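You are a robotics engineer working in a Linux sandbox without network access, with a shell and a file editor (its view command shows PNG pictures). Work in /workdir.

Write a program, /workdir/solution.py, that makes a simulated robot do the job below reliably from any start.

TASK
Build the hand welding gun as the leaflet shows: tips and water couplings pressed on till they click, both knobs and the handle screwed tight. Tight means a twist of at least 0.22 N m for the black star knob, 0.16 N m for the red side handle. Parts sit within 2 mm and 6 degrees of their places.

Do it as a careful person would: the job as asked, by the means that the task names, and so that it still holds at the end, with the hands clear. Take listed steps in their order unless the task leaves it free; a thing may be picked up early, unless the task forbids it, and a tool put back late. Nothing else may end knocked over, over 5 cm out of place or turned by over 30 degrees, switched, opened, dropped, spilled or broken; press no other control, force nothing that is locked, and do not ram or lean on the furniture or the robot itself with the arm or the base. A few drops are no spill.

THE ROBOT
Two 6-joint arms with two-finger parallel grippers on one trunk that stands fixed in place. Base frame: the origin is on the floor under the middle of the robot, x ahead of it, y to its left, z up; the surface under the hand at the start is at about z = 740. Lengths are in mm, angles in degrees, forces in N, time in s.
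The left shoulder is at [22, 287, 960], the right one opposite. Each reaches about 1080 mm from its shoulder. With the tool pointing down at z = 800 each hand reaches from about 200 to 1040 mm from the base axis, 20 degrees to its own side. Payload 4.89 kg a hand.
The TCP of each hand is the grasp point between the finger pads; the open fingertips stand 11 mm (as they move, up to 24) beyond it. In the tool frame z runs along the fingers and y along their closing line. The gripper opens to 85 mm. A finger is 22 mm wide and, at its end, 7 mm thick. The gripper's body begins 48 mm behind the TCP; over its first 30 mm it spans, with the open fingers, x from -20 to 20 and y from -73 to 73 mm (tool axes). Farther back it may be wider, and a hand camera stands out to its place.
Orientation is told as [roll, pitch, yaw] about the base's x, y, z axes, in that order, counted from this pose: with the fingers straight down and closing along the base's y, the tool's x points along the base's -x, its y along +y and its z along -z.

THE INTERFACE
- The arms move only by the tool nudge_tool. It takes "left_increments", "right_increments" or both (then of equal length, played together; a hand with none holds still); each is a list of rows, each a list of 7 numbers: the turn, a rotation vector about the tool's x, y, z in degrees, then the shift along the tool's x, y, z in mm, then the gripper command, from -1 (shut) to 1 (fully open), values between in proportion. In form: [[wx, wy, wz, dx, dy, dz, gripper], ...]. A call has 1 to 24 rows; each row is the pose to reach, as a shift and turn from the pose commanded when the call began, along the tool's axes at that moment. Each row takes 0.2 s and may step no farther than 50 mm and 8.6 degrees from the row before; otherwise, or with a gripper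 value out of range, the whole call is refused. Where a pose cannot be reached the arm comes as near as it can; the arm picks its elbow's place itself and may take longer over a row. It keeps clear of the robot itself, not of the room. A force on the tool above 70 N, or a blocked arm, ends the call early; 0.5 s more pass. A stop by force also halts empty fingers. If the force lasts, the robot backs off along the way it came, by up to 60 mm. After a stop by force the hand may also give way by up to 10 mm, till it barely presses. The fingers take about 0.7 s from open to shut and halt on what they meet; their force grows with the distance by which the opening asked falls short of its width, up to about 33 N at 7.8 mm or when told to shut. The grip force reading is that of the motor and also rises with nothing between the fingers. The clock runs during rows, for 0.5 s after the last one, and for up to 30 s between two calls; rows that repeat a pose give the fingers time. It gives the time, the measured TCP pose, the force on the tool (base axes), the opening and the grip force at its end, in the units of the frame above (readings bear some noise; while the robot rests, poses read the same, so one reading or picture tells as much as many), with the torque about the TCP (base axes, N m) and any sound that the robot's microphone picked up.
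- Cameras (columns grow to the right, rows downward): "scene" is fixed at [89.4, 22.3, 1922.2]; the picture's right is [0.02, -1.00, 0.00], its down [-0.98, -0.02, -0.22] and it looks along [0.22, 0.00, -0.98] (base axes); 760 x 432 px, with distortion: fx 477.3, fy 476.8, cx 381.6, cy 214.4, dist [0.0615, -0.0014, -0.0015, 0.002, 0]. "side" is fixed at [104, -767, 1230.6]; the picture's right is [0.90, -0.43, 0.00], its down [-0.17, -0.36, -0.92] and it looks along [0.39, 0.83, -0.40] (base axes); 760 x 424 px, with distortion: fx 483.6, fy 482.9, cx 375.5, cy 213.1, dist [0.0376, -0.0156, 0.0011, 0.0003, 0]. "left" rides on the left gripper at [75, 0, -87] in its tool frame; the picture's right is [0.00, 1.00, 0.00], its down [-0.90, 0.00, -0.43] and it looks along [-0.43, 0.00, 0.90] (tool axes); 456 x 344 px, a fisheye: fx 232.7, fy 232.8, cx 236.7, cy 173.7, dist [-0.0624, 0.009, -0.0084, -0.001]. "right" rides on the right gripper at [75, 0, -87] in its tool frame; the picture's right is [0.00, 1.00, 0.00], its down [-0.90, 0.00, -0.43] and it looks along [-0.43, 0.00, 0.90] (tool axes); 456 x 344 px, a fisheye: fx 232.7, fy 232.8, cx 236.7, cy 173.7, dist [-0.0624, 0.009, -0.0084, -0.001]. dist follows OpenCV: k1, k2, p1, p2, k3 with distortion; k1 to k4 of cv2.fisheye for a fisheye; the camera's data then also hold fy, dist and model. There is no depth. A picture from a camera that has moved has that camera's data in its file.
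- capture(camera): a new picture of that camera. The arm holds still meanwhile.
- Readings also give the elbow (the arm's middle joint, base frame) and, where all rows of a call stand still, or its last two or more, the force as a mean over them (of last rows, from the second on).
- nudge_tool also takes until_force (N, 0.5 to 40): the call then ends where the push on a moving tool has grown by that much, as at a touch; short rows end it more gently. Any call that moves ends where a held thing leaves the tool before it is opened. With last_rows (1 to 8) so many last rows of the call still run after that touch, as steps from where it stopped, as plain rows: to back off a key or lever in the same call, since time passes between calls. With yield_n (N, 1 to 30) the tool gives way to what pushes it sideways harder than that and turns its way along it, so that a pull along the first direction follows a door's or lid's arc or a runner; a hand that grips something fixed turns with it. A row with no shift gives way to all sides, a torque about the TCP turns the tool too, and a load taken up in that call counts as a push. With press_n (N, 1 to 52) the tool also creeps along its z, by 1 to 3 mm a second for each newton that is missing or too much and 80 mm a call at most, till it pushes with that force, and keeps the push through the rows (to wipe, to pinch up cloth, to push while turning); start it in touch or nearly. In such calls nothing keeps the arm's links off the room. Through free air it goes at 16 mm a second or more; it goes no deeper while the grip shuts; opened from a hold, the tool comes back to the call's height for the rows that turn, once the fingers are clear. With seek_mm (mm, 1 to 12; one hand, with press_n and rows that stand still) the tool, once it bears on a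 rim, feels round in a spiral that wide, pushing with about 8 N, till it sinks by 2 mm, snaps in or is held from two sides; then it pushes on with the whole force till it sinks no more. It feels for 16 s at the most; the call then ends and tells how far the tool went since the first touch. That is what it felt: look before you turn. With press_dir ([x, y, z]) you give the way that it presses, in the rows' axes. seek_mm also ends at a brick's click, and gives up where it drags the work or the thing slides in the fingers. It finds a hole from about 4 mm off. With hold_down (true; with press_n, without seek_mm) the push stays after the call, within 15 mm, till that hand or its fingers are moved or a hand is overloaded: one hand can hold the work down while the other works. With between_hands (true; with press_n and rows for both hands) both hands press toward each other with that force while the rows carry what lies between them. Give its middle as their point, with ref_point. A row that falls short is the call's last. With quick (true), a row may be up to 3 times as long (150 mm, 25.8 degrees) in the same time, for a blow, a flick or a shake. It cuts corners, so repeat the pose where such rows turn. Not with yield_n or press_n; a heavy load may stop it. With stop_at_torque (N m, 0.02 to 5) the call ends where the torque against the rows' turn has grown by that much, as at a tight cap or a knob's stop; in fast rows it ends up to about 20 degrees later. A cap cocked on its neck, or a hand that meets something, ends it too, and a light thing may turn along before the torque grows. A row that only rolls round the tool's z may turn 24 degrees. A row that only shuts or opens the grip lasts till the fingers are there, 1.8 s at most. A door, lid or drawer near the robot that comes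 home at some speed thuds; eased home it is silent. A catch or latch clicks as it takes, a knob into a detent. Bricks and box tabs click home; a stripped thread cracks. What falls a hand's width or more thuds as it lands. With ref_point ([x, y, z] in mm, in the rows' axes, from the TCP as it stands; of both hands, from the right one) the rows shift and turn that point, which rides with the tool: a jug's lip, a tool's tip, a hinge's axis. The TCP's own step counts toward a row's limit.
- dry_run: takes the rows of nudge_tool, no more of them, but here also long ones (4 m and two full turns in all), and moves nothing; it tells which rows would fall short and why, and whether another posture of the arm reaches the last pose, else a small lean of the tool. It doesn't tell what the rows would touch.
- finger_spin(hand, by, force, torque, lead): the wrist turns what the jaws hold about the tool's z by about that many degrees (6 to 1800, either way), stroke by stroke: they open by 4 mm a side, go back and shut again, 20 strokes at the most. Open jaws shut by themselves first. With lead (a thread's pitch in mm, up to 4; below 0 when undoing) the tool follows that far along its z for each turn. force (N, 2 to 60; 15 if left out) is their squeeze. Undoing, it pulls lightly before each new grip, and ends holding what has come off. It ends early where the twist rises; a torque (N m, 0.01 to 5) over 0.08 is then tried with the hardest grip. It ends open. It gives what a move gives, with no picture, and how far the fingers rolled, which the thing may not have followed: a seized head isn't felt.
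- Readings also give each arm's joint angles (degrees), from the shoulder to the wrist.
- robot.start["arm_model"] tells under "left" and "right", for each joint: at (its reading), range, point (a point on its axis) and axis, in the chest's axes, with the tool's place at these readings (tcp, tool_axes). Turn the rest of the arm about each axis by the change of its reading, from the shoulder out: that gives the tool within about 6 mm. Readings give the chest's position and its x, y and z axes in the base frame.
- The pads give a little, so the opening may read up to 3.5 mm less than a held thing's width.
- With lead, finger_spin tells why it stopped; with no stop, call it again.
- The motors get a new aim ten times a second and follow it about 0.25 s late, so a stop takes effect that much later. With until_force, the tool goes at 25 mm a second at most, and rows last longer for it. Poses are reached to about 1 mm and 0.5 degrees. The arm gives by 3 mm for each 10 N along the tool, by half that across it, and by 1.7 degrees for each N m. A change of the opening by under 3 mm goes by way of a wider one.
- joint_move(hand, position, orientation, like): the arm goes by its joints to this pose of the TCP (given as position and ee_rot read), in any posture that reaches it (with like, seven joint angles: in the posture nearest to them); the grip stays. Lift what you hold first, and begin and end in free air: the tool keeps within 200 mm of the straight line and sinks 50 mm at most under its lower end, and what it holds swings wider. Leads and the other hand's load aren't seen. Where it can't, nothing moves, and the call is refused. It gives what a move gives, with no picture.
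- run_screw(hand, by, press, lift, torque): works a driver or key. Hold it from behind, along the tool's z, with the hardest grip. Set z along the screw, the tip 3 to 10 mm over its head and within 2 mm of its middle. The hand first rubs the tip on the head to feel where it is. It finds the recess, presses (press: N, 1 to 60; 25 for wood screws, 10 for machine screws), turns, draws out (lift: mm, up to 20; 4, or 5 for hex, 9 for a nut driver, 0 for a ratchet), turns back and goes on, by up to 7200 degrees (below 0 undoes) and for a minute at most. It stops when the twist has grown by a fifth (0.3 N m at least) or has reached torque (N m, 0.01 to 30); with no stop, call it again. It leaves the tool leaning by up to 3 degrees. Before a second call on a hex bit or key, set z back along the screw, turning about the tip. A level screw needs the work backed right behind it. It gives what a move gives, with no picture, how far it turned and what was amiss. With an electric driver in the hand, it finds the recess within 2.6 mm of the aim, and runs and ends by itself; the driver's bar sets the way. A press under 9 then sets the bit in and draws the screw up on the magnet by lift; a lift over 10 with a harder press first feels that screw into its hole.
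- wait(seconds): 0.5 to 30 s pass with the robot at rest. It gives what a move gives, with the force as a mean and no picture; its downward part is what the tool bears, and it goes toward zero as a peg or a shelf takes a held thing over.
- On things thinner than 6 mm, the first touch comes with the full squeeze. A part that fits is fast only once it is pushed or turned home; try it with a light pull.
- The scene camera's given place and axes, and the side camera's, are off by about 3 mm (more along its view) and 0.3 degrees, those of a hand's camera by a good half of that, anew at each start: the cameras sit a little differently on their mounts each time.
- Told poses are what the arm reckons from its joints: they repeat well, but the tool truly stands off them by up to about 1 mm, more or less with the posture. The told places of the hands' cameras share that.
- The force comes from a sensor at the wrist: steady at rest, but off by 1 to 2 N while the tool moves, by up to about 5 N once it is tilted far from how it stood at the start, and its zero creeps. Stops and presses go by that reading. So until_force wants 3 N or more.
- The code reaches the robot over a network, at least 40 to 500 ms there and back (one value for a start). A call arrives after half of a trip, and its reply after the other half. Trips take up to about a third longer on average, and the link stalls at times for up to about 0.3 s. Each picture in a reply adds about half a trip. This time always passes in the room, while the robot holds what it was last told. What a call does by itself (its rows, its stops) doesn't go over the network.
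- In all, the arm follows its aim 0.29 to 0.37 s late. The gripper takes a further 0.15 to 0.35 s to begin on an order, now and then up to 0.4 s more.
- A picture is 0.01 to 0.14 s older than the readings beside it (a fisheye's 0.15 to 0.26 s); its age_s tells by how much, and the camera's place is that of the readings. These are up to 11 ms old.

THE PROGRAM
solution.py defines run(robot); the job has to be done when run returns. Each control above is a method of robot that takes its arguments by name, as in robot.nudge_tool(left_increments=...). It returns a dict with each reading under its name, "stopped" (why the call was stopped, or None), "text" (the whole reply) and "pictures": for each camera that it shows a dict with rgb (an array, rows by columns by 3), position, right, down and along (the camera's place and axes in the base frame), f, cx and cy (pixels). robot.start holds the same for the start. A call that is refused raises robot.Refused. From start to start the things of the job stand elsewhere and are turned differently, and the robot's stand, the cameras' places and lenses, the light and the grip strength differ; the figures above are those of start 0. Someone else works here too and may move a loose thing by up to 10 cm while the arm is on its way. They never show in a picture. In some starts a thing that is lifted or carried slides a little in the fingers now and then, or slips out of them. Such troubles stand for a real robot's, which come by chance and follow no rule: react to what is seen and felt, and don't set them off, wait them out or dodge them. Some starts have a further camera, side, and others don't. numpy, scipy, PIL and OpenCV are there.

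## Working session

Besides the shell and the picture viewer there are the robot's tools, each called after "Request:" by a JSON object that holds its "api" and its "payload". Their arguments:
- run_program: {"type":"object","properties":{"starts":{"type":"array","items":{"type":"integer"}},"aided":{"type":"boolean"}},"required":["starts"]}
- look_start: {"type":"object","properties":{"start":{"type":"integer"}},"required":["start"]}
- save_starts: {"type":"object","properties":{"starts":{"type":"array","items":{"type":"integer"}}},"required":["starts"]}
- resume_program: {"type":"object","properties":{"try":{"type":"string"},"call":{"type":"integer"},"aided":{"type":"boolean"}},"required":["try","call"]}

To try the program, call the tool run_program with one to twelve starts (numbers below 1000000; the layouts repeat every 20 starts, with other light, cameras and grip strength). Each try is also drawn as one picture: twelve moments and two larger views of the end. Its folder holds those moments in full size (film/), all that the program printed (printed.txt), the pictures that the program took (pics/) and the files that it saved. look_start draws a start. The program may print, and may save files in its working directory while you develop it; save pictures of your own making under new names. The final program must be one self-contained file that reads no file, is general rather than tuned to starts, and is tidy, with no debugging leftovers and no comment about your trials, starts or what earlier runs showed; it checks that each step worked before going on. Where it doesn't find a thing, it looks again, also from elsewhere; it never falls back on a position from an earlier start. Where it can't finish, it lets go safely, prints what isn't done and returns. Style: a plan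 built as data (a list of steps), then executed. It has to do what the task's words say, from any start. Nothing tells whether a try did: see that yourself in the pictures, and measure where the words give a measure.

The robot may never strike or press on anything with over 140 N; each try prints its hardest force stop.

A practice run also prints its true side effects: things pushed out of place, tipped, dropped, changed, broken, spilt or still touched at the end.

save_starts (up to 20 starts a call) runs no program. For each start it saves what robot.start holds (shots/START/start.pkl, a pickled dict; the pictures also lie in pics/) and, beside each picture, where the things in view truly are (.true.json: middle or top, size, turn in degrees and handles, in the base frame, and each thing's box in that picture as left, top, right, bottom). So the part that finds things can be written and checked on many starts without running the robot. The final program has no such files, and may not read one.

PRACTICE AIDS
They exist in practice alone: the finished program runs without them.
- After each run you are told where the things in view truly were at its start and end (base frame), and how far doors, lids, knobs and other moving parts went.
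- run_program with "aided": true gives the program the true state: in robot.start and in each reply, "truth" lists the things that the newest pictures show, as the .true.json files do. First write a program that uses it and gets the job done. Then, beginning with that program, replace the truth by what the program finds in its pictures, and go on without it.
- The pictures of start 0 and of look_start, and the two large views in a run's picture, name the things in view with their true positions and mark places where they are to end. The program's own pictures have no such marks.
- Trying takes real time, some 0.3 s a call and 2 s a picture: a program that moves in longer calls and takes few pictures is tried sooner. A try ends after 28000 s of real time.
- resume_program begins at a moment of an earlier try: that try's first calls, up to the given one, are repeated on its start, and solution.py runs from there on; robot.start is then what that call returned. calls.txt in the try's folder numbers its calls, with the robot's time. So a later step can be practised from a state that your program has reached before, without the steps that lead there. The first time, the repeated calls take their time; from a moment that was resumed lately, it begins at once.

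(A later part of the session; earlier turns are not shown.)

```bash
cd /workdir; cat src/a_head.py src/b_shape.py src/c_models.py src/cc_kinds.py
```

```text
import contextlib
import functools
import itertools
from collections import namedtuple

import cv2
import numpy as np
from scipy import ndimage
from scipy.spatial.transform import Rotation

TABLE = 740.0                       # height of the bench top
UP = np.array([0.0, 0.0, 1.0])


# ------------------------------------------------------------------ poses

def turn(vector):
    """Rotation matrix of a rotation vector in degrees."""
    return Rotation.from_rotvec(np.asarray(vector, float), degrees=True).as_matrix()


def turn_of(matrix):
    return Rotation.from_matrix(matrix[:3, :3]).as_rotvec(degrees=True)


def pose(position=(0, 0, 0), rotation=None):
    out = np.eye(4)
    out[:3, 3] = position
    if rotation is not None:
        out[:3, :3] = rotation
    return out


def flat(x, y, z, yaw=0.0):
    return pose((x, y, z), turn((0, 0, yaw)))


def step(six):
    """Pose of a shift (mm) and a rotation vector (degrees)."""
    return pose(six[:3], turn(six[3:]))


def inverse(frame):
    return pose(-frame[:3, :3].T @ frame[:3, 3], frame[:3, :3].T)


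def apply(frame, points):
    return np.asarray(points, float) @ frame[:3, :3].T + frame[:3, 3]


def shifted(frame, by):
    return pose(frame[:3, 3] + by, frame[:3, :3])


def bearing(vector):
    return float(np.degrees(np.arctan2(vector[1], vector[0])))


def yaw_of(frame):
    return bearing(frame[:3, 0])


def unit(vector):
    return vector / np.maximum(np.linalg.norm(vector, axis=-1, keepdims=True), 1e-9)


def wrap(angle):
    return (angle + 180.0) % 360.0 - 180.0


# ------------------------------------------------------------------ solid models

def rectangle(x0, x1, y0, y1):
    return [(x0, y0), (x1, y0), (x1, y1), (x0, y1)]


def arc(x, y, radius, start=0.0, end=360.0, count=12):
    angles = np.radians(np.linspace(start, end, count, endpoint=end - start != 360))
    return [(x + radius * np.cos(a), y + radius * np.sin(a)) for a in angles]


def across(axis):
    """Two unit vectors square to an axis and to each other."""
    first = unit(np.cross(axis, (0, 1, 0) if abs(axis[1]) < 0.9 else (1, 0, 0)))
    return first, np.cross(axis, first)


def circle(centre, radius, axis, count):
    """Points on a circle, and its direction at each."""
    u, v = across(np.asarray(axis, float))
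    angles = np.arange(count)[:, None] * 2 * np.pi / count
    return centre + radius * (np.cos(angles) * u + np.sin(angles) * v), np.cos(angles) * v - np.sin(angles) * u


Solid = namedtuple("Solid", "normals offsets corners colour")
Relief = namedtuple("Relief", "origin heights colours")


class Shape:
    """A rigid thing: the edges a camera sees, and convex solids that hide and collide."""

    def __init__(self, colour):
        self.colour = colour        # of the solids added next
        self.points, self.tangents = np.zeros((0, 3)), np.zeros((0, 3))
        self.rods, self.balls = [], []      # their outline depends on the viewpoint
        self.solids, self.holes = [], []

    def _add(self, points, tangents):
        self.points = np.vstack([self.points, points])
        self.tangents = np.vstack([self.tangents, tangents])

    def line(self, corners, z, spacing=3.0, frame=np.eye(4)):
        for a, b in zip(corners, corners[1:]):
            a, b = apply(frame, [(*a, z), (*b, z)])
            count = max(1, round(np.linalg.norm(b - a) / spacing))
            along = (np.arange(count)[:, None] + 0.5) / count
            self._add(a + along * (b - a), np.tile(unit(b - a), (count, 1)))

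    def ring(self, centre, radius, axis=UP, count=24):
        self._add(*circle(centre, radius, axis, count))

    def solid(self, outline, z0, z1, frame=np.eye(4)):
        """A prism on a convex, anticlockwise outline."""
        outline = np.array(outline, float)
        sides = np.roll(outline, -1, 0) - outline
        normals = unit(np.c_[sides[:, 1], -sides[:, 0], np.zeros(len(sides))])
        offsets = np.r_[(normals[:, :2] * outline).sum(1), z1, -z0]
        normals = np.vstack([normals, UP, -UP]) @ frame[:3, :3].T
        corners = apply(frame, [(x, y, z) for x, y in outline for z in (z0, z1)])
        self.solids.append(Solid(normals, offsets + normals @ frame[:3, 3], corners, self.colour))

    def block(self, x0, x1, y0, y1, z0, z1, rounded=1.0, spacing=3.0):
        self.solid(rectangle(x0, x1, y0, y1), z0, z1)
        for y in (y0, y1):
            self.line([(x0 + rounded, y), (x1 - rounded, y)], z1, spacing)
        for x in (x0, x1):
            self.line([(x, y0 + rounded), (x, y1 - rounded)], z1, spacing)

    def rod(self, start, end, radius, rims="", samples=4, taper=0.0):
        """A cylinder, or a cone that narrows by taper; rims names the ends that show a circle."""
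        start, end = np.array(start, float), np.array(end, float)
        axis = unit(end - start)
        self.solid(arc(0, 0, radius - taper / 2), 0, np.linalg.norm(end - start),
                   pose(start, np.array([*across(axis), axis]).T))
        if samples:
            self.rods.append((start, end, radius, taper, samples))
        if "s" in rims:
            self.ring(start, radius, axis)
        if "e" in rims:
            self.ring(end, radius - taper, axis)

    def post(self, x, y, radius, z0, z1, rims="", samples=4, taper=0.0):
        self.rod((x, y, z0), (x, y, z1), radius, rims, samples, taper)

    def hole(self, x, y, radius, z0, z1):
        self.holes.append(((x, y, z1), radius))
        for z in (z0, z1):
            self.ring((x, y, z), radius, count=16)

    def edges(self, eye):
        """Edge points and their directions, as seen from eye."""
        outlines = [circle(centre, radius, unit(eye - centre), 32) for centre, radius in self.balls]
        points, tangents = map(list, zip((self.points, self.tangents), *outlines))
        for start, end, radius, taper, samples in self.rods:
            axis = unit(end - start)
            out = eye - start - axis * ((eye - start) @ axis)
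            near = min(1.0, radius / max(np.linalg.norm(out), 1e-6))
            for side in (1, -1):
                rim = near * unit(out) + side * np.sqrt(1 - near ** 2) * np.cross(axis, unit(out))
                first, run = start + radius * rim, end - start - taper * rim
                points.append(first + (np.arange(samples)[:, None] + 0.5) / samples * run)
                tangents.append(np.tile(unit(run), (samples, 1)))
        return np.vstack(points), np.vstack(tangents)

    def hides(self, points, eye, margin=-0.6):
        """Which points lie behind a solid, each solid grown by margin."""
        hidden = np.zeros(len(points), bool)
        for solid in self.solids:
            rate = (eye - points) @ solid.normals.T
            rate[np.abs(rate) < 1e-9] = 1e-9
            t = (solid.offsets + margin - points @ solid.normals.T) / rate
            hidden |= np.where(rate < 0, t, 0).max(1) < np.where(rate > 0, t, 1).min(1).clip(max=1)
        return hidden

    def distance(self, points):
        """About how far each point lies outside the shape."""
        return np.min([(points @ solid.normals.T - solid.offsets).max(1) for solid in self.solids], 0)

    def corners(self):
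        return np.vstack([solid.corners for solid in self.solids])

    def relief(self, frame, cell=1.0, border=0):
        """The shape seen from straight above, on a grid: heights (-inf beside it) and colours."""
        corners = apply(frame, self.corners())[:, :2] / cell
        origin = np.floor(corners.min(0)).astype(int) - border
        size = np.ceil(corners.max(0)).astype(int) + border + 1 - origin
        heights, colours = np.full(size, -np.inf), np.full(size, "", object)
        for solid in self.solids:
            normals = solid.normals @ frame[:3, :3].T
            corners = apply(frame, solid.corners)[:, :2] / cell - origin
            (x0, y0), (x1, y1) = corners.min(0).astype(int), corners.max(0).astype(int) + 1
            places = cell * (np.stack(np.mgrid[x0:x1, y0:y1], -1) + origin)
            room = solid.offsets + normals @ frame[:3, 3] - places @ normals[:, :2].T
            slope = np.where(np.abs(normals[:, 2]) < 1e-6, 1e-6, normals[:, 2])
            top, bottom = (room / slope)[..., slope > 0].min(-1), (room / slope)[..., slope < 0].max(-1)
            seen = (top >= bottom) & (top > heights[x0:x1, y0:y1])
            heights[x0:x1, y0:y1][seen] = top[seen]
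            colours[x0:x1, y0:y1][seen] = solid.colour
        return Relief(origin, heights, colours)


# ------------------------------------------------------------------ the jig and the parts
# The gun's frame has its origin on the bench under the pivot pin, x toward the tips and
# y toward the long arm's side. Each part's frame has its origin on its underside.

PIVOT, STUD_PLAIN, STUD_THREADED = (0, 0), (-35, -110), (15, -110)
STUD_BUS, STUD_ARM = (41, -57), (41, 0)
POST, ARM_EYE = (-83, -130), (-83, 0)
SOCKET_BLUE, SOCKET_RED, STUD_HANDLE = (-157, -107), (-157, -67), (-157, -12)
STUB_X, SHOULDER = 119.0, 17.5      # the stubs that take the tips; how far from its arm's middle a tip stops
GROOVES, TIP_IN_TRAY = (-22, 22), 16.0      # where the axes of the tips lie in their tray
DECK = 36.0                         # height of the gun's base plate


def jig_shape():
    s = Shape("navy")
    s.solid(rectangle(-196, 108, -143, 31), 0, 14)
    s.colour = "steel"
    s.block(-192, 70.8, -141.8, 21.1, 25, DECK - 0.3, rounded=14, spacing=5)
    s.post(*STUD_HANDLE, 3.6, 82, 93, samples=3)
    s.post(*POST, 9.75, DECK + 3, 57.8, "e")
    s.hole(*POST, 4.6, 50, 57.8)
    s.post(*PIVOT, 5.8, DECK, 48, samples=3)
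    s.post(*PIVOT, 3.85, 54, 102.5, samples=10)
    s.post(*STUD_PLAIN, 3.85, 41, 86, samples=10)
    s.post(*STUD_PLAIN, 2.5, 86, 92, samples=0)
    s.post(*STUD_THREADED, 3.85, 41, 102.5, samples=10)
    s.post(*STUD_BUS, 3.85, 57, 75)
    s.post(*STUD_BUS, 2.5, 75, 80, samples=0)
    s.colour = "cream"
    s.block(78.8, 91, -125, 15, 13, 40, rounded=3, spacing=5)
    s.block(-71.2, -54.8, -8.2, 8.2, DECK, 41, rounded=2)
    s.colour = "copper"
    s.block(-124, 35.5, -119.8, -100.2, DECK, 40, rounded=2, spacing=5)
    s.block(-124, 27, -67.1, -46.9, DECK, 41, rounded=2, spacing=5)
    s.block(26.8, 68.7, -68.1, -45.9, DECK, 57, rounded=2)
    s.colour = "teal"
    s.solid(rectangle(-190, -124, -123, 13), DECK, 82)
    for socket, colour in ((SOCKET_BLUE, "blue"), (SOCKET_RED, "red")):
        s.colour = colour
        s.post(*socket, 13.85, 82, 82.7, "e", samples=0)
        s.colour = "brass"
        s.post(*socket, 8.8, 82, 92.6, "e", samples=0)
        s.hole(*socket, 5.4, 85, 92.6)
    return s


def backdrop_shape():
    """The back of the bench and the wall, in the gun's frame: no place for a hand."""
    s = Shape("any")
    s.solid(rectangle(-700, 700, 295, 450), 0, 260)
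    s.solid(rectangle(-700, 700, 395, 450), 0, 900)
    return s


def leaflet_shape():
    """The leaning front of a folded card; x runs from its lower edge to the back."""
    s = Shape("any")
    s.solid([(0, 0), (153, 0), (153, 265)], -213, 213, step((0, 0, 0, 90, 0, 0)))
    s.line(rectangle(0, 306, -213, 213) + [(0, -213)], 0, 10, step((0, 0, 0, 0, -60, 0)))
    return s


def rack_shape():
    s = Shape("cream")
    s.block(-87.5, 87.5, -20, 20, 0, 27, rounded=4)
    for x in (-66, -22, 22, 66):
        s.hole(x, 0, 5, 10, 27)
    return s


def tray_shape():
    s = Shape("cream")
    s.block(-18, 18, -45, 45, 0, 6.5, rounded=3)
    for y in GROOVES:
        s.colour = "cream"
        s.solid(rectangle(-17, 17, y - 11, y + 11), 0, 11.4)
        s.colour = "copper"
        s.solid(rectangle(-10, 10, y - 7, y + 7), 0, 11.5)
    return s


def bush_shape():
    s = Shape("brass")
    s.post(0, 0, 14.9, 0, 5.3, "se", samples=0)
    s.post(0, 0, 8.85, 5.3, 21, "se")
    s.hole(0, 0, 7, 0, 21)
    return s


def add_stub(s, x, side):
    s.rod((x, side * 8.7, 8), (x, side * SHOULDER, 8), 6.9, samples=3)
    s.rod((x, side * SHOULDER, 8), (x, side * 27, 8), 5.3, samples=3)


def long_arm_shape():
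    s = Shape("copper")
    for k in (1, -1):
        s.line([(-93, k * 8.7), (-21.8, k * 8.7), (-5, k * 14.8)], 16)
        s.line([(5, k * 14.8), (21.8, k * 8.7), (128, k * 8.7)], 16)
    for x in (-93.8, 129.3):
        s.line([(x, -7.5), (x, 7.5)], 16)
    s.solid(rectangle(-93.8, 129.3, -8.7, 8.7), 0, 16)
    s.solid([(-22, -8.7), (0, -15.5), (22, -8.7), (22, 8.7), (0, 15.5), (-22, 8.7)], 0, 16)
    s.hole(*PIVOT, 9.8, 0, 16)
    s.hole(*ARM_EYE, 4.75, 0, 16)
    add_stub(s, STUB_X, -1)
    s.colour = "steel"
    s.post(*STUD_ARM, 3.8, 16, 34)
    s.post(*STUD_ARM, 2.5, 34, 40, samples=0)
    return s


def short_arm_shape():
    s = Shape("copper")
    s.block(-65.8, 115.1, -8.7, 8.7, 0, 15.8, rounded=2)
    for x in (0, -50):
        s.hole(x, 0, 4.75, 0, 16)
    add_stub(s, STUB_X - STUD_THREADED[0], 1)
    return s


def cylinder_shape():
    s = Shape("steel")
    s.post(65, 0, 10.2, 12, 22, "e", samples=0)
    lug = [(-47, 10.6), *arc(-65, 0, 10.6, 90, 270, 9), (-47, -10.6)]
    s.line(lug, 22)
    s.solid(lug, 12, 22)
    for x in (-65, 65):
        s.hole(x, 0, 4.4, 12, 22)
    s.rod((-33, 0, 17), (21, 0, 17), 15.2, samples=12)
    s.rod((36, 0, 17), (55, 0, 17), 3.6)
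    for x in (-40, 28):
        s.colour = "navy"
        s.solid(rectangle(x - 7, x + 7, -17, 17), 0, 34)
        s.colour = "brass"
        s.post(x, 0, 4, 34, 39.3, "e", samples=0)
    return s


def pin_shape():
    s = Shape("steel")
    s.post(0, 0, 2.5, 0, 3, samples=0)
    s.post(0, 0, 3.85, 3, 22.5)
    s.post(0, 0, 8.8, 22.5, 36, "se")
    return s


def shunt_shape():
    s = Shape("copper")
    for y in (-28.5, 28.5):
        s.block(-11.6, 15.9, y - 9.8, y + 9.8, 0, 14, rounded=1.5)
        s.hole(0, y, 4.7, 0, 14)
    for radius in (24, 32.1):
        s.line(arc(16, 0, radius, -80, 80, 25), 14)
    for a in range(-90, 90, 30):
        s.solid(arc(16, 0, 32.1, a, a + 30, 3) + arc(16, 0, 24, a + 30, a, 2), 0, 14)
    return s


def tube_shape(radius, height, colour):
    s = Shape(colour)
    s.post(0, 0, radius, 0, height, "se")
    s.hole(0, 0, 4.3, 0, height)
    return s


def plate_shape():
    s = Shape("yellow")
    rim = [*arc(0, 55, 15, 90, 162, 5), *arc(-35, -55, 15, 162, 270, 7), *arc(15, -55, 15, 270, 334, 5),
           *arc(41, -2, 15, 334, 360, 3), *arc(41, 55, 15, 0, 90, 6)]
    s.solid(rim, 0, 4.5)
    s.line(rim + rim[:1], 4.3, 4)
    for x, y in (PIVOT, STUD_PLAIN, STUD_THREADED):
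        s.hole(x, y + 55, 4.4, 0, 4.3)
    s.solid([(-10, 4), (28, 4), *arc(9, 17.5, 19, 0, 180, 7)], -6, 6, step((0, 0, 0, 90, 0, 0)))
    return s


def knob_shape():
    s = Shape("black")
    s.post(0, 0, 9, 0, 6, samples=0)
    s.post(0, 0, 13, 6, 22, samples=0)
    s.hole(0, 0, 4.7, 0, 22)
    for a in range(0, 360, 60):
        x, y = 12.7 * np.cos(np.radians(a)), 12.7 * np.sin(np.radians(a))
        s.post(x, y, 5.1, 6, 20.5, samples=0)
        s.line(arc(x, y, 5.1, a - 70, a + 70, 7), 20.5)
    return s


def tip_shape():
    """Axis z, from the mouth to the nose."""
    s = Shape("copper")
    s.post(0, 0, 7.9, 0, 15, "s", samples=8)
    s.hole(0, 0, 5.8, 0, 0)
    s.post(0, 0, 5.7, 15, 20.3, samples=0)
    s.post(0, 0, 2.5, 20.3, 22.7, samples=0)
    s.balls.append(((0, 0, 15), 7.9))
    return s


def coupling_shape(colour):
    s = Shape(colour)
    s.post(0, 0, 9.35, 11, 28, "se", samples=6)
    s.colour = "brass"
    s.post(0, 0, 4.85, 0, 11)
    s.post(0, 0, 4, 28, 41)
    s.ring((0, 0, 41), 3.5, count=16)
    return s


def handle_shape():
    s = Shape("red")
    s.post(0, 0, 18.8, 0, 6, "se", samples=0)
    s.post(0, 0, 14.3, 6, 82.2, "e", samples=14)
    s.post(0, 0, 11.4, 82.2, 85.3, "e", samples=0)
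    return s


def reach_of_fingers(opening):
    """How far the fingertips stand beyond the TCP."""
    return np.sqrt(57.5 ** 2 - (opening / 2 - 5.7) ** 2) - 33.2


def gripper_boxes(opening):
    """The hand as boxes (x0, x1, y0, y1, z0, z1) in the tool's frame; fingers first, camera last."""
    tip, inner = reach_of_fingers(opening), opening / 2
    finger = [(11, inner, inner + 7.5, tip - 20, tip),
              (11, inner, inner + 13, tip - 38, tip - 20),
              (14, inner + 2, inner + 31, tip - 58, tip - 38),
              (20, min(inner + 2, 12), max(inner + 31, 62), -80, tip - 48)]
    boxes = [(-x, x, *sorted((k * y0, k * y1)), z0, z1) for x, y0, y1, z0, z1 in finger for k in (1, -1)]
    return boxes + [(-30, 30, -40, 40, -90, -62), (-42, 42, -42, 42, -200, -80), (40, 95, -20, 20, -115, -70)]


# ------------------------------------------------------------------ kinds of things

# A grip closes on a point along the part's y, turned if need be; depths tell how far the fingertips pass that point.
Grip = namedtuple("Grip", "point width depths turned", defaults=((0, 0, 0),))


class Kind:
    """A sort of thing: its shape, the ways it can rest on the bench and where it can be gripped."""

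    def __init__(self, name, shape, period=360, tilts=(0,), grips=(), ends=()):
        self.name, self.shape, self.grips = name, shape, [Grip(*grip) for grip in grips]
        self.ends = [Grip(*grip) for grip in ends]      # too far out to lift it by, but good to drag it by
        self.period = period        # turn about its z after which it looks the same; 0 if round
        corners = shape.corners()
        self.middle = (corners.min(0) + corners.max(0)) / 2
        self.radius = np.linalg.norm((corners - self.middle)[:, :2], axis=1).max()
        self.skin = np.vstack([corners, shape.points])
        self.rests = []
        for tilt in tilts:          # about its y, after half a period about its z
            frame = step((0, 0, 0, 0, tilt, 0)) @ flat(0, 0, 0, period / 2 if tilt % 180 else 0)
            self.rests.append(shifted(frame, (0, 0, -apply(frame, corners)[:, 2].min())))

    def rest_of(self, frame):
        """The number of the rest that a pose is nearest to."""
        return int(np.argmax([rest[2, :3] @ frame[2, :3] for rest in self.rests]))

    def period_at(self, frame):
        """The turn about the vertical that leaves it looking the same when it lies like this."""
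        return self.period if abs(frame[2, 2]) > 0.95 else 360

    def poses_at(self, spot, attitude):
        """The poses in which it stands on a spot, tilted like attitude and turned any way."""
        lowest = apply(attitude, self.skin)[:, 2].min()
        frame = shifted(attitude, -np.r_[apply(attitude, self.middle)[:2], lowest])
        return [flat(*spot, yaw) @ frame for yaw in range(0, 360, 15)]

    def alike(self, frame):
        """The poses that cannot be told from this one."""
        period = self.period or (15 if abs(frame[2, 2]) > 0.95 else 180)
        return [frame @ flat(0, 0, 0, yaw) for yaw in range(0, 360, period)]


JIG = Kind("jig", jig_shape())
BACKDROP = Kind("backdrop", backdrop_shape())
LEAFLET = Kind("leaflet", leaflet_shape())
RACK = Kind("rack", rack_shape(), 180)
TRAY = Kind("tray", tray_shape(), 180)
BUSH = Kind("flanged bush", bush_shape(), 0, [0, 111, 180], [((0, 0, 14), 17.7, (6, 4)), ((0, 0, 3), 29.8, (7, 4))])
LONG_ARM = Kind("long arm", long_arm_shape(), grips=[((x, 0, 10), 17.7, (7, 4)) for x in (34, 42)],
                ends=[((x, 0, 10), 17.7, (6, 3)) for x in (-50, 90, -85)])
SHORT_ARM = Kind("short arm", short_arm_shape(), grips=[((x, 0, 10), 17.7, (7, 4)) for x in (25, 15, 35)],
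                 ends=[((x, 0, 10), 17.7, (6, 3)) for x in (-25, 75, -58)])
CYLINDER = Kind("air cylinder", cylinder_shape(), grips=[((x, 0, 17), 30.5, (9, 5)) for x in (-6, -13, 1)],
                ends=[((x, 0, 17), 21, (6, 3)) for x in (-65, 65)])
PIN = Kind("clevis pin", pin_shape(), 0, [0, 90, 180], [((0, 0, 30), 17.8, (5, 3.5)), ((0, 0, 12), 7.7, (6, 3.5))])
SHUNT = Kind("shunt", shunt_shape(), grips=[((4, 0, 9), 76.8, (6, 4)), ((4, 28.5, 9), 19.6, (6, 4)),
                                            ((4, -28.5, 9), 19.6, (6, 4))])
COLLAR = Kind("steel collar", tube_shape(9.9, 11.8, "steel"), 0, [0, 90], [((0, 0, z), 19.6, (4.5, 3)) for z in (7.5, 9)])
SPACER = Kind("nylon spacer", tube_shape(10.9, 26, "cream"), 0, [0, 90], [((0, 0, 16), 21.8, (7, 4))])
PLATE = Kind("side plate", plate_shape(), grips=[((9, 0, 22), 12, (12, 6))])
KNOB = Kind("star knob", knob_shape(), 60, [0, 90, 180],
            [((0, 0, 14), 32.2, (7, 4)), ((0, 0, 14), 35.6, (7, 4), (0, 0, 30))])
TIP = Kind("tip", tip_shape(), 0, [90, 0], [((0, 0, 12), 15.8, (5, 3))])
HANDLE = Kind("side handle", handle_shape(), 0, [0, 93.4], [((0, 0, 68), 28.6, (12, 6))])
RED_COUPLING, BLUE_COUPLING = (
    Kind(colour + " coupling", coupling_shape(colour), 0, [0, 90], [((0, 0, 21), 18.7, (6, 4))])
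    for colour in ("red", "blue"))


class Thing:
    def __init__(self, kind, frame):
        self.kind, self.frame = kind, frame
        self.merit = 0.0            # how well the pictures bore it out when it was found

    @property
    def middle(self):
        return apply(self.frame, self.kind.middle)

    def covers(self, point):
        """Whether the thing stands on the bench under a point."""
        return self.kind.shape.distance(apply(inverse(self.frame), [(*point[:2], TABLE + 1)]))[0] < 0
```

```bash
cd /workdir; cat src/d_vision.py src/dd_ground.py src/e_detect.py
```

```text
# ------------------------------------------------------------------ pictures

class View:
    """One picture of a hand's fisheye camera, with the place it was taken from."""

    def __init__(self, picture, side, tool, opening, mount):
        self.rgb = np.asarray(picture["rgb"], np.float32)
        self.focal = np.array([picture["f"], picture["fy"]])
        self.centre = np.array([picture["cx"], picture["cy"]])
        self.lens = np.r_[np.asarray(picture["dist"], float)[::-1], 1.0]
        axes = np.array([picture["right"], picture["down"], picture["along"]], float).T
        self.told = pose(picture["position"], Rotation.from_matrix(axes).as_matrix())
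        self.side, self.tool, self.opening = side, tool, opening
        self.remount(mount)

    def remount(self, mount):
        self.frame = self.told @ mount
        self.eye = self.frame[:3, 3]
        height, width = self.rgb.shape[:2]
        clear = np.zeros((height, width), np.uint8)
        cv2.circle(clear, (width // 2, height // 2), int(0.485 * width), 1, -1)
        clear[:4] = clear[-4:] = 0
        for x0, x1, y0, y1, z0, z1 in gripper_boxes(self.opening)[:-2]:
            corners = np.array(list(itertools.product((x0 - 1, x1 + 1), (y0 - 1, y1 + 1), (z0, z1 + 1))))
            outline = cv2.convexHull(self.project(apply(self.tool, corners)).astype(np.int32))
            cv2.fillConvexPoly(clear, outline, 0)
        self.clear = clear

    def pixels(self, local):
        """Pixels of points given in the camera's axes."""
        off_axis = np.hypot(local[..., 0], local[..., 1]) + 1e-9
        angle = np.minimum(np.arctan2(off_axis, local[..., 2]), 1.5)
        scale = angle * np.polyval(self.lens, angle ** 2) / off_axis
        return local[..., :2] * scale[..., None] * self.focal + self.centre

    def project(self, points):
        return self.pixels(apply(inverse(self.frame), points))

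    def shows(self, pixels):
        return sample(self.clear, pixels, cv2.INTER_NEAREST) > 0

    def edge_offsets(self, pixels, normals, reach):
        """How far along each normal the likeliest edge lies, and how distinct it is (0 to 1)."""
        along = np.arange(-reach - 1.5, reach + 1.51, 0.5)
        lines = pixels[:, None] + along[None, :, None] * normals[:, None]
        sideways = (normals[:, ::-1] * (-1, 1))[:, None]
        profile = sum(sample(self.rgb, lines + k * sideways, cv2.INTER_CUBIC) for k in (-1, 0, 1)) / 3
        slope = np.linalg.norm(profile[:, 3:] - profile[:, :-3], axis=2) / 1.5
        along = (along[3:] + along[:-3]) / 2
        before, here, after = slope[:, :-2], slope[:, 1:-1], slope[:, 2:]
        merit = np.where((here >= after) & (here > before),
                         here ** 0.7 * np.exp(-(along[1:-1] / reach) ** 2), 0)
        best = np.arange(len(pixels)), merit.argmax(1)
        a, b, c = before[best], here[best], after[best]
        found = merit[best] > 0
        offsets = along[1:-1][best[1]] + 0.25 * (a - c) / np.minimum(a - 2 * b + c, -1e-6)
        return np.where(found, offsets, 0), found * b ** 2 / (b ** 2 + 12.0 ** 2)


def sample(image, pixels, how=cv2.INTER_LINEAR):
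    grid = np.asarray(pixels, np.float32)
    if grid.ndim == 2:
        return cv2.remap(image, grid[None], None, how)[0]
    return cv2.remap(image, grid, None, how)


def visible_edges(shape, view, local, blockers):
    """The edge points that a view shows of a shape at pose local (in the camera's axes)."""
    eye = inverse(local)[:3, 3]
    points, tangents = shape.edges(eye)
    pixels = view.pixels(apply(local, points))
    keep = view.shows(pixels) & (np.abs((unit(eye - points) * tangents).sum(1)) < 0.95)
    keep[keep] = ~shape.hides(points[keep], eye)
    for other, place in blockers:
        into = inverse(place) @ view.frame
        keep[keep] = ~other.hides(apply(into @ local, points[keep]), into[:3, 3], 0.5)
    points, tangents, pixels = points[keep], tangents[keep], pixels[keep]
    direction = unit(view.pixels(apply(local, points + 0.1 * tangents)) - pixels)
    return points, pixels, direction[:, ::-1] * (1, -1)


def adjust(shape, views, local_pose, sigma, widest, blockers=()):
    """Finds the numbers for which local_pose(view, numbers) lays the shape on the pictures' edges.

    sigma tells how far each number may be from zero, widest how many pixels away an edge may be.
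    Also gives the share of the edges that are borne out by the pictures.
    """
    sigma = np.asarray(sigma, float)
    free = np.flatnonzero(sigma)
    numbers, support = np.zeros(len(sigma)), 0.0
    stiffness = (0.6 / sigma[free]) ** 2
    for reach in np.geomspace(widest, 1.5, int(2.6 * np.log(widest)) + 1):
        slopes, misses, weights = [], [], []
        for view in views:
            points, pixels, normals = visible_edges(shape, view, local_pose(view, numbers), blockers)
            if len(points) == 0:
                continue
            offsets, distinct = view.edge_offsets(pixels, normals, reach)
            moved = [view.pixels(apply(local_pose(view, numbers + 0.01 * np.eye(len(sigma))[k]), points))
                     for k in free]
            slopes.append(((np.array(moved) - pixels) * normals).sum(2).T / 0.01)
            misses.append(offsets)
            weights.append(distinct)
        if sum(map(len, misses)) < 12:
            return numbers, 0.0
        slopes, misses, weights = np.vstack(slopes), np.concatenate(misses), np.concatenate(weights)
        change = np.zeros(len(free))
        for softness in (1.0, 0.6, 0.4, 0.3, 0.25, 0.25):
            weight = weights / (1 + ((misses - slopes @ change) / (softness * reach)) ** 2)
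            change = np.linalg.solve(slopes.T @ (slopes * weight[:, None]) + np.diag(stiffness),
                                     slopes.T @ (weight * misses) - stiffness * numbers[free])
        numbers[free] += change
        support = float(np.mean(weights * np.exp(-(misses - slopes @ change) ** 2)))
    return numbers, support


def fit(shape, guess, views, sigma, widest, about, blockers=()):
    """The pose near guess that suits the pictures best, and its support; sigma is in about's axes."""
    relative = inverse(about) @ guess
    numbers, support = adjust(shape, views, lambda view, n: inverse(view.frame) @ about @ step(n) @ relative,
                              sigma, widest, blockers)
    return about @ step(numbers) @ relative, support


# ------------------------------------------------------------------ obstacles

class Ground:
    """The height of whatever stands on the bench, on a millimetre grid."""

    ORIGIN, SIZE = np.array([-100, -1100]), np.array([1700, 2400])

    def __init__(self, things):
        self.grown = {0: np.full(self.SIZE, TABLE, np.float32)}
        for thing in things:
            self.add(thing)

    def _under(self, thing):
        origin, heights, _ = thing.kind.shape.relief(thing.frame)
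        x, y = np.clip(origin - self.ORIGIN, 0, self.SIZE - heights.shape)
        return self.grown[0][x:x + heights.shape[0], y:y + heights.shape[1]], heights

    def add(self, thing):
        window, heights = self._under(thing)
        np.maximum(window, heights, out=window, casting="unsafe")

    def is_taken(self, thing):
        """Whether something else stands on much of a thing's place."""
        window, heights = self._under(thing)
        return np.mean(window[heights > 0] > TABLE) > 0.35

    def headroom(self, points, margin):
        """How far some points could sink before one meets an obstacle, widened by margin."""
        if margin not in self.grown:
            disc = cv2.getStructuringElement(cv2.MORPH_ELLIPSE, (2 * margin + 1,) * 2)
            self.grown[margin] = cv2.dilate(self.grown[0], disc)
        x, y = np.clip(points[:, :2] + 0.5 - self.ORIGIN, 0, self.SIZE - 1).astype(int).T
        return float((points[:, 2] - self.grown[margin][x, y]).min())


# ------------------------------------------------------------------ finding things by colour and outline

# Each material from shade to glare, in multiples of the bench's colour.
BENCH_SHADES = [(0.55, 0.55, 0.55), (1.25, 1.25, 1.26)]
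MATERIALS = {
    "black": [(0.12, 0.115, 0.12), (0.9, 0.84, 0.9)],
    "steel": [(0.8, 0.76, 0.79), (3.0, 2.83, 3.0)],
    "cream": [(1.1, 1.0, 0.94), (3.0, 2.76, 2.7)],
    "copper": [(0.6, 0.33, 0.22), (1.7, 1.08, 0.83), (3.6, 2.7, 2.2)],
    "brass": [(0.5, 0.38, 0.15), (1.55, 1.25, 0.72), (3.0, 2.6, 1.7)],
    "yellow": [(1.2, 0.9, 0.3), (2.1, 1.66, 0.68), (3.0, 2.4, 1.1)],
    "red": [(0.7, 0.13, 0.12), (1.45, 0.5, 0.45), (1.9, 1.0, 1.0)],
    "blue": [(0.2, 0.35, 0.8), (0.65, 0.83, 1.4), (1.1, 1.25, 1.8)],
    "navy": [(0.35, 0.42, 0.55), (0.95, 1.0, 1.17)],
    "teal": [(0.45, 0.53, 0.57), (1.1, 1.15, 1.23)],
}
CHANNEL = {name: k for k, name in enumerate(["any", *MATERIALS])}      # "any" is all but the bench
CELL, STOREY = 2.0, 4.0             # grid of the search, across and upward
HALF_SHEET = 200                    # pixels for 45 degrees in a view turned to look straight down


def bench_colour(views):
    """The colour that the bench has in one camera's pictures."""
    return np.median([np.median(v.rgb[40:190, 130:330].reshape(-1, 3), 0) for v in views], 0)


def materials_of(rgb, bench):
    """For each pixel and material, how much better that material suits it than the bench does."""
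    def tone(colours):
        logs = np.log(colours + 0.08 * bench) - np.log(bench)
        return np.c_[logs.mean(1), logs[:, 0] - logs[:, 1], logs[:, 2] - logs[:, 1]].astype(np.float32)

    pixels, likeness = tone(rgb), []
    for shades in [BENCH_SHADES, *MATERIALS.values()]:
        shades = np.exp(ndimage.zoom(np.log(shades), (12 / len(shades), 1), order=1))
        tones = tone(np.minimum(shades * bench, 255.0))
        spread = 0.022 + 0.2 * np.linalg.norm(tones[:, 1:], axis=1)
        weights = np.c_[np.full(len(tones), 0.12), spread, spread].astype(np.float32) ** -2
        gaps = weights @ pixels.T ** 2 - 2 * (weights * tones) @ pixels.T + (weights * tones ** 2).sum(1)[:, None]
        likeness.append((1 + gaps.min(0) / 6) ** -4)
    likeness = np.array(likeness).T
    rivals = likeness[:, :1] + 0.03
    shares = likeness / (likeness + rivals)
    shares[:, 0] = 1 - likeness[:, 0] / (rivals[:, 0] + likeness[:, 1:].max(1) / 2)
    return shares


class Evidence:
    """The materials that some views show above a stretch of the bench, known things left out."""

    def __init__(self, views, bench, low, high, known=()):
        self.origin = np.floor(np.array(low) / CELL).astype(int)
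        self.size = np.ceil(np.array(high) / CELL).astype(int) - self.origin
        self.views, self.storeys = views, {}
        self.sheets = [self._sheet(view, bench[view.side], known) for view in views]

    @staticmethod
    def _sheet(view, bench, known):
        """The view as seen straight down: weighted material shares, and last the weight (0 to 255)."""
        slopes = np.stack(np.mgrid[-HALF_SHEET:HALF_SHEET, -HALF_SHEET:HALF_SHEET], -1) / HALF_SHEET
        rays = unit(np.dstack([slopes, -np.ones(slopes.shape[:2])]))
        pixels = view.project(view.eye + rays)
        weight = view.shows(pixels) * np.round(255 * np.clip((-rays[..., 2] - 0.69) / 0.31, 0, 1) ** 2)
        for thing in known:
            for solid in thing.kind.shape.solids:
                corners = apply(thing.frame, solid.corners) - view.eye
                corners = HALF_SHEET * (1 + corners[:, 1::-1] / np.maximum(-corners[:, 2:], 10))
                outline = cv2.convexHull(np.round(corners).astype(np.int32))
                cv2.polylines(cv2.fillConvexPoly(weight, outline, 0), [outline], True, 0, 3)
        seen = weight > 0
        sheet = np.zeros((*weight.shape, len(CHANNEL) + 1), np.uint8)
        sheet[seen, :-1] = materials_of(sample(view.rgb, pixels)[seen], bench) * weight[seen, None] + 0.5
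        sheet[..., -1] = weight
        return sheet

    def storey(self, level):
        """Material shares (0 to 255) on the grid at one height; middling where nothing is seen."""
        if level not in self.storeys:
            total = np.zeros((*self.size, len(CHANNEL) + 1), np.float32) + 0.004
            total[..., -1] = 0.01
            for view, sheet in zip(self.views, self.sheets):
                reach = (view.eye[2] - TABLE - level * STOREY) / CELL
                foot = view.eye[:2] / CELL - self.origin
                low, high = np.clip([foot - reach, foot + reach], 0, self.size).astype(int)
                if np.all(high > low):
                    x, y = HALF_SHEET * (1 + (low - foot) / reach)
                    mapping = np.array([[HALF_SHEET / reach, 0, y], [0, HALF_SHEET / reach, x]])
                    total[low[0]:high[0], low[1]:high[1]] += np.float32(100 / reach ** 2) * cv2.warpAffine(
                        sheet, mapping, tuple(map(int, high - low))[::-1], flags=cv2.INTER_LINEAR | cv2.WARP_INVERSE_MAP)
            self.storeys[level] = (255 * total[..., :-1] / total[..., -1:]).astype(np.uint8)
        return self.storeys[level]

    def share(self, cells, height, colour):
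        """Share of a material at grid cells, 0 to 1."""
        x, y = np.clip(cells[..., 0], 0, self.size[0] - 1), np.clip(cells[..., 1], 0, self.size[1] - 1)
        return self.storey(round(height / STOREY))[x, y, CHANNEL[colour]] / np.float32(255)

    def score(self, kind, frame):
        """How well the colours suit a resting thing at one pose."""
        rest = kind.rest_of(frame)
        places, heights, colours, inside = stencil(kind, rest)
        cells = np.round(apply(frame @ inverse(kind.rests[rest]), np.c_[places, heights])[:, :2] / CELL).astype(int)
        shares = np.array([self.share(*point) for point in zip(cells - self.origin, heights, colours)])
        return np.where(inside, shares, 1 - shares).mean()

    def search(self, kind, rest, count):
        """The likeliest few poses of a kind of thing lying in one of its rests, with their scores."""
        places, heights, colours, inside = stencil(kind, rest)
        period = kind.period_at(kind.rests[rest])
        yaws = np.arange(-period / 2, period / 2, np.clip(250 / kind.radius, 2, 15)) if period else np.zeros(1)
        if kind is LEAFLET:
            yaws = yaws[np.abs(yaws) < 40]
        offsets = np.round(np.einsum("aij,pj->pai", turn(yaws[:, None] * UP)[:, :2, :2], places - places[0]) / CELL)
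        offsets, coarse = offsets.astype(np.int16), 1 + (kind.radius > 150)
        first = self.storey(round(heights[0] / STOREY))[::coarse, ::coarse, CHANNEL[colours[0]]]
        cells = coarse * np.argwhere(first > 115).astype(np.int16)
        turns = np.tile(np.arange(len(yaws), dtype=np.int16), len(cells))
        cells, scores = np.repeat(cells, len(yaws), 0), np.zeros(len(turns), np.float32)
        for k in range(len(places)):
            share = self.share(cells + offsets[k, turns], heights[k], colours[k])
            scores += (share if inside[k] else 1 - share) / len(places)
            if k % 6 == 5 and len(scores) > 4000:
                best = np.argpartition(-scores, len(scores) // 2)[:len(scores) // 2]
                cells, turns, scores = cells[best], turns[best], scores[best]
        found = []
        while len(found) < count and np.any(scores > 0.58):
            k = scores.argmax()
            frame = flat(*(cells[k] + self.origin) * CELL, TABLE, yaws[turns[k]]) @ flat(*-places[0], 0)
            found.append((frame @ kind.rests[rest], scores[k]))
            alike = (period < 360) | (np.abs(wrap(yaws[turns] - yaws[turns[k]])) < 100)
            scores[alike & (np.linalg.norm(cells - cells[k], axis=1) * CELL < min(6 + kind.radius / 2, 35))] = 0
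        return found


@functools.cache
def stencil(kind, rest):
    """Test points of a resting thing: place, height, material, and whether it should be there."""
    frame = kind.rests[rest]
    origin, heights, colours = kind.shape.relief(frame, border=6)
    gap, nearest = ndimage.distance_transform_edt(colours == "", return_indices=True)
    holes = [apply(frame, centre)[:2] - origin for centre, _ in kind.shape.holes] if abs(frame[2, 2]) > 0.99 else []
    grid = np.stack(np.indices(heights.shape), -1)
    whole = heights < 90
    for centre, (_, radius) in zip(holes, kind.shape.holes):
        whole &= np.linalg.norm(grid - centre, axis=2) > radius + 0.5

    def scatter(mask, count):
        cells = np.argwhere(mask)
        chosen = [cells[ndimage.distance_transform_edt(mask)[mask].argmax()]]
        distance = np.full(len(cells), np.inf)
        while len(chosen) < min(count, len(cells)):
            distance = np.minimum(distance, np.linalg.norm(cells - chosen[-1], axis=1))
            chosen.append(cells[distance.argmax()])
        return chosen

    areas = {c: ndimage.binary_erosion(whole & (colours == c), iterations=2 if kind.radius > 30 else 1)
             for c in dict.fromkeys(solid.colour for solid in kind.shape.solids)}
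    areas = sorted((area for area in areas.values() if area.sum() > 12), key=lambda area: -area.sum())
    total = sum(area.sum() ** 0.5 for area in areas)
    points = [(k / 48 * total / area.sum() ** 0.5, cell, True) for area in areas
              for k, cell in enumerate(scatter(area, round(48 * area.sum() ** 0.5 / total)))]
    rim = (gap > 3) & (gap <= 4.5) & whole[tuple(nearest)]
    points += [((k + 1) / 32, cell, False) for k, cell in enumerate(scatter(rim, 32))]
    points += [(0.3, np.round(centre).astype(int), False) for centre in holes for _ in range(8 // len(holes))]
    _, cells, inside = zip(*sorted(points, key=lambda point: point[0]))
    source = tuple(nearest[(slice(None), *np.transpose(cells))])
    return np.array(cells) + origin, heights[source], colours[source], inside


def best_views(views, point, count):
    """The views that show a point largest and most squarely."""
    def worth(view):
        away = view.eye - point
        return view.shows(view.project([point]))[0] * unit(away)[2] ** 2 / np.linalg.norm(away)

    return sorted((view for view in views if worth(view) > 0), key=worth)[-count:]


def refit(thing, views, others, slack=4.0):
    """A resting thing's pose as the views show it, and its support; slack is how far off it may be."""
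    kind, middle = thing.kind, thing.middle
    blockers = [(other.kind.shape, other.frame) for other in others
                if np.linalg.norm(other.middle - middle) < other.kind.radius + kind.radius + 60]
    turning = slack * 100 / max(kind.radius, 30) if kind.period_at(thing.frame) else 0
    scale = max((view.focal[0] / np.linalg.norm(view.eye - middle) for view in views), default=1)
    widest = np.clip(1.5 * slack * scale, 3, 12)
    return fit(kind.shape, thing.frame, views, (slack, slack, 0, 0, 0, turning), widest, pose(middle), blockers)


def tips_in(tray, evidence):
    """The ways in which a tray may hold tips, scored by whether copper shows there."""
    for y, yaw in itertools.product(GROOVES, (0, 180)):
        groove = tray.frame @ flat(0, y, TIP_IN_TRAY, yaw)
        cells = np.round(apply(groove, [(x, 0, 0) for x in (-4, 0, 4)])[:, :2] / CELL).astype(int) - evidence.origin
        copper, cream = (evidence.share(cells, TIP_IN_TRAY + 4, colour).mean() for colour in ("copper", "cream"))
        yield groove @ step((-TIP.middle[2], 0, 0, 0, 90, 0)), 0.3 + 0.5 * copper / max(copper, cream, 0.01)


def right_way_round(tip, view):
    """How likely a tip's ends are as supposed, from 0 to 1: its mouth is a dark hole and its nose is not."""
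    eye = apply(inverse(tip.frame), view.eye) - TIP.middle
    if np.linalg.norm(eye) > 230 or abs(unit(eye)[2]) < 0.3:
        return 1.0
    along = np.sign(eye[2]) * np.arange(TIP.middle[2], -4.5, -0.5)[:, None, None] * UP
    points = TIP.middle + along + np.array([[-2], [0], [2]]) * unit(np.cross(eye, UP))
    brightness = sample(view.rgb, view.project(apply(tip.frame, points))).mean((1, 2)) + 1
    nose = 2 * brightness[:13].min() / np.median(brightness[18:])
    return min(nose if eye[2] > 0 else 1 / nose, 1.0)


def sightings(evidence, kind, count, known, expected):
    """Candidates for a kind of thing, rated by both colour and outline."""
    trays = [thing for thing in known if thing.kind is TRAY]
    guesses = [(frame, score, 15 if kind.radius > 150 else 4) for rest in range(len(kind.rests))
               for frame, score in evidence.search(kind, rest, count + (2 if kind.radius < 30 else 5))]
    if kind in (LONG_ARM, SHORT_ARM):
        guesses += [(frame @ pose((x, 0, 0)), score, 4) for frame, score, _ in guesses[:3] for x in (-20, -10, 10, 20)]
    guesses += [(thing.frame, max(evidence.score(kind, thing.frame), 0.7), 2) for thing in expected if thing.kind is kind]
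    guesses = [guess for guess in guesses if not any(tray.covers(apply(guess[0], kind.middle)) for tray in trays)]
    if kind is TIP:
        guesses += [(frame, score, 3) for tray in trays for frame, score in tips_in(tray, evidence)]
    for frame, score, slack in guesses:
        thing = Thing(kind, frame)
        views = best_views(evidence.views, thing.middle, 4)
        thing.frame, support = refit(thing, views, known, slack)
        likely = [right_way_round(thing, view) for view in views if kind is TIP]
        thing.merit = (score - 0.45) * support * min(likely, default=1) * 0.85 ** kind.rest_of(frame)
        yield thing


def find(views, bench, low, high, wanted, known, expected=(), least=0.06):
    """The things of a list of kinds that the views show between two corners, beside the known ones."""
    wanted, found = list(wanted), []
    for smallest in (150, 30, 0):
        kinds = [kind for kind in dict.fromkeys(wanted) if kind.radius >= smallest]
        if not kinds:
            continue
        solid = [thing for thing in known + found if thing.kind is not TRAY]
        evidence, ground = Evidence(views, bench, low, high, solid), Ground(solid)
        candidates = [thing for kind in kinds
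                      for thing in sightings(evidence, kind, wanted.count(kind), known + found, expected)]
        for thing in sorted(candidates, key=lambda thing: -thing.merit):
            if thing.merit > least and thing.kind in wanted and not ground.is_taken(thing):
                wanted.remove(thing.kind)
                found.append(thing)
                ground.add(thing)
        wanted = [kind for kind in wanted if kind.radius < smallest]
    return found
```

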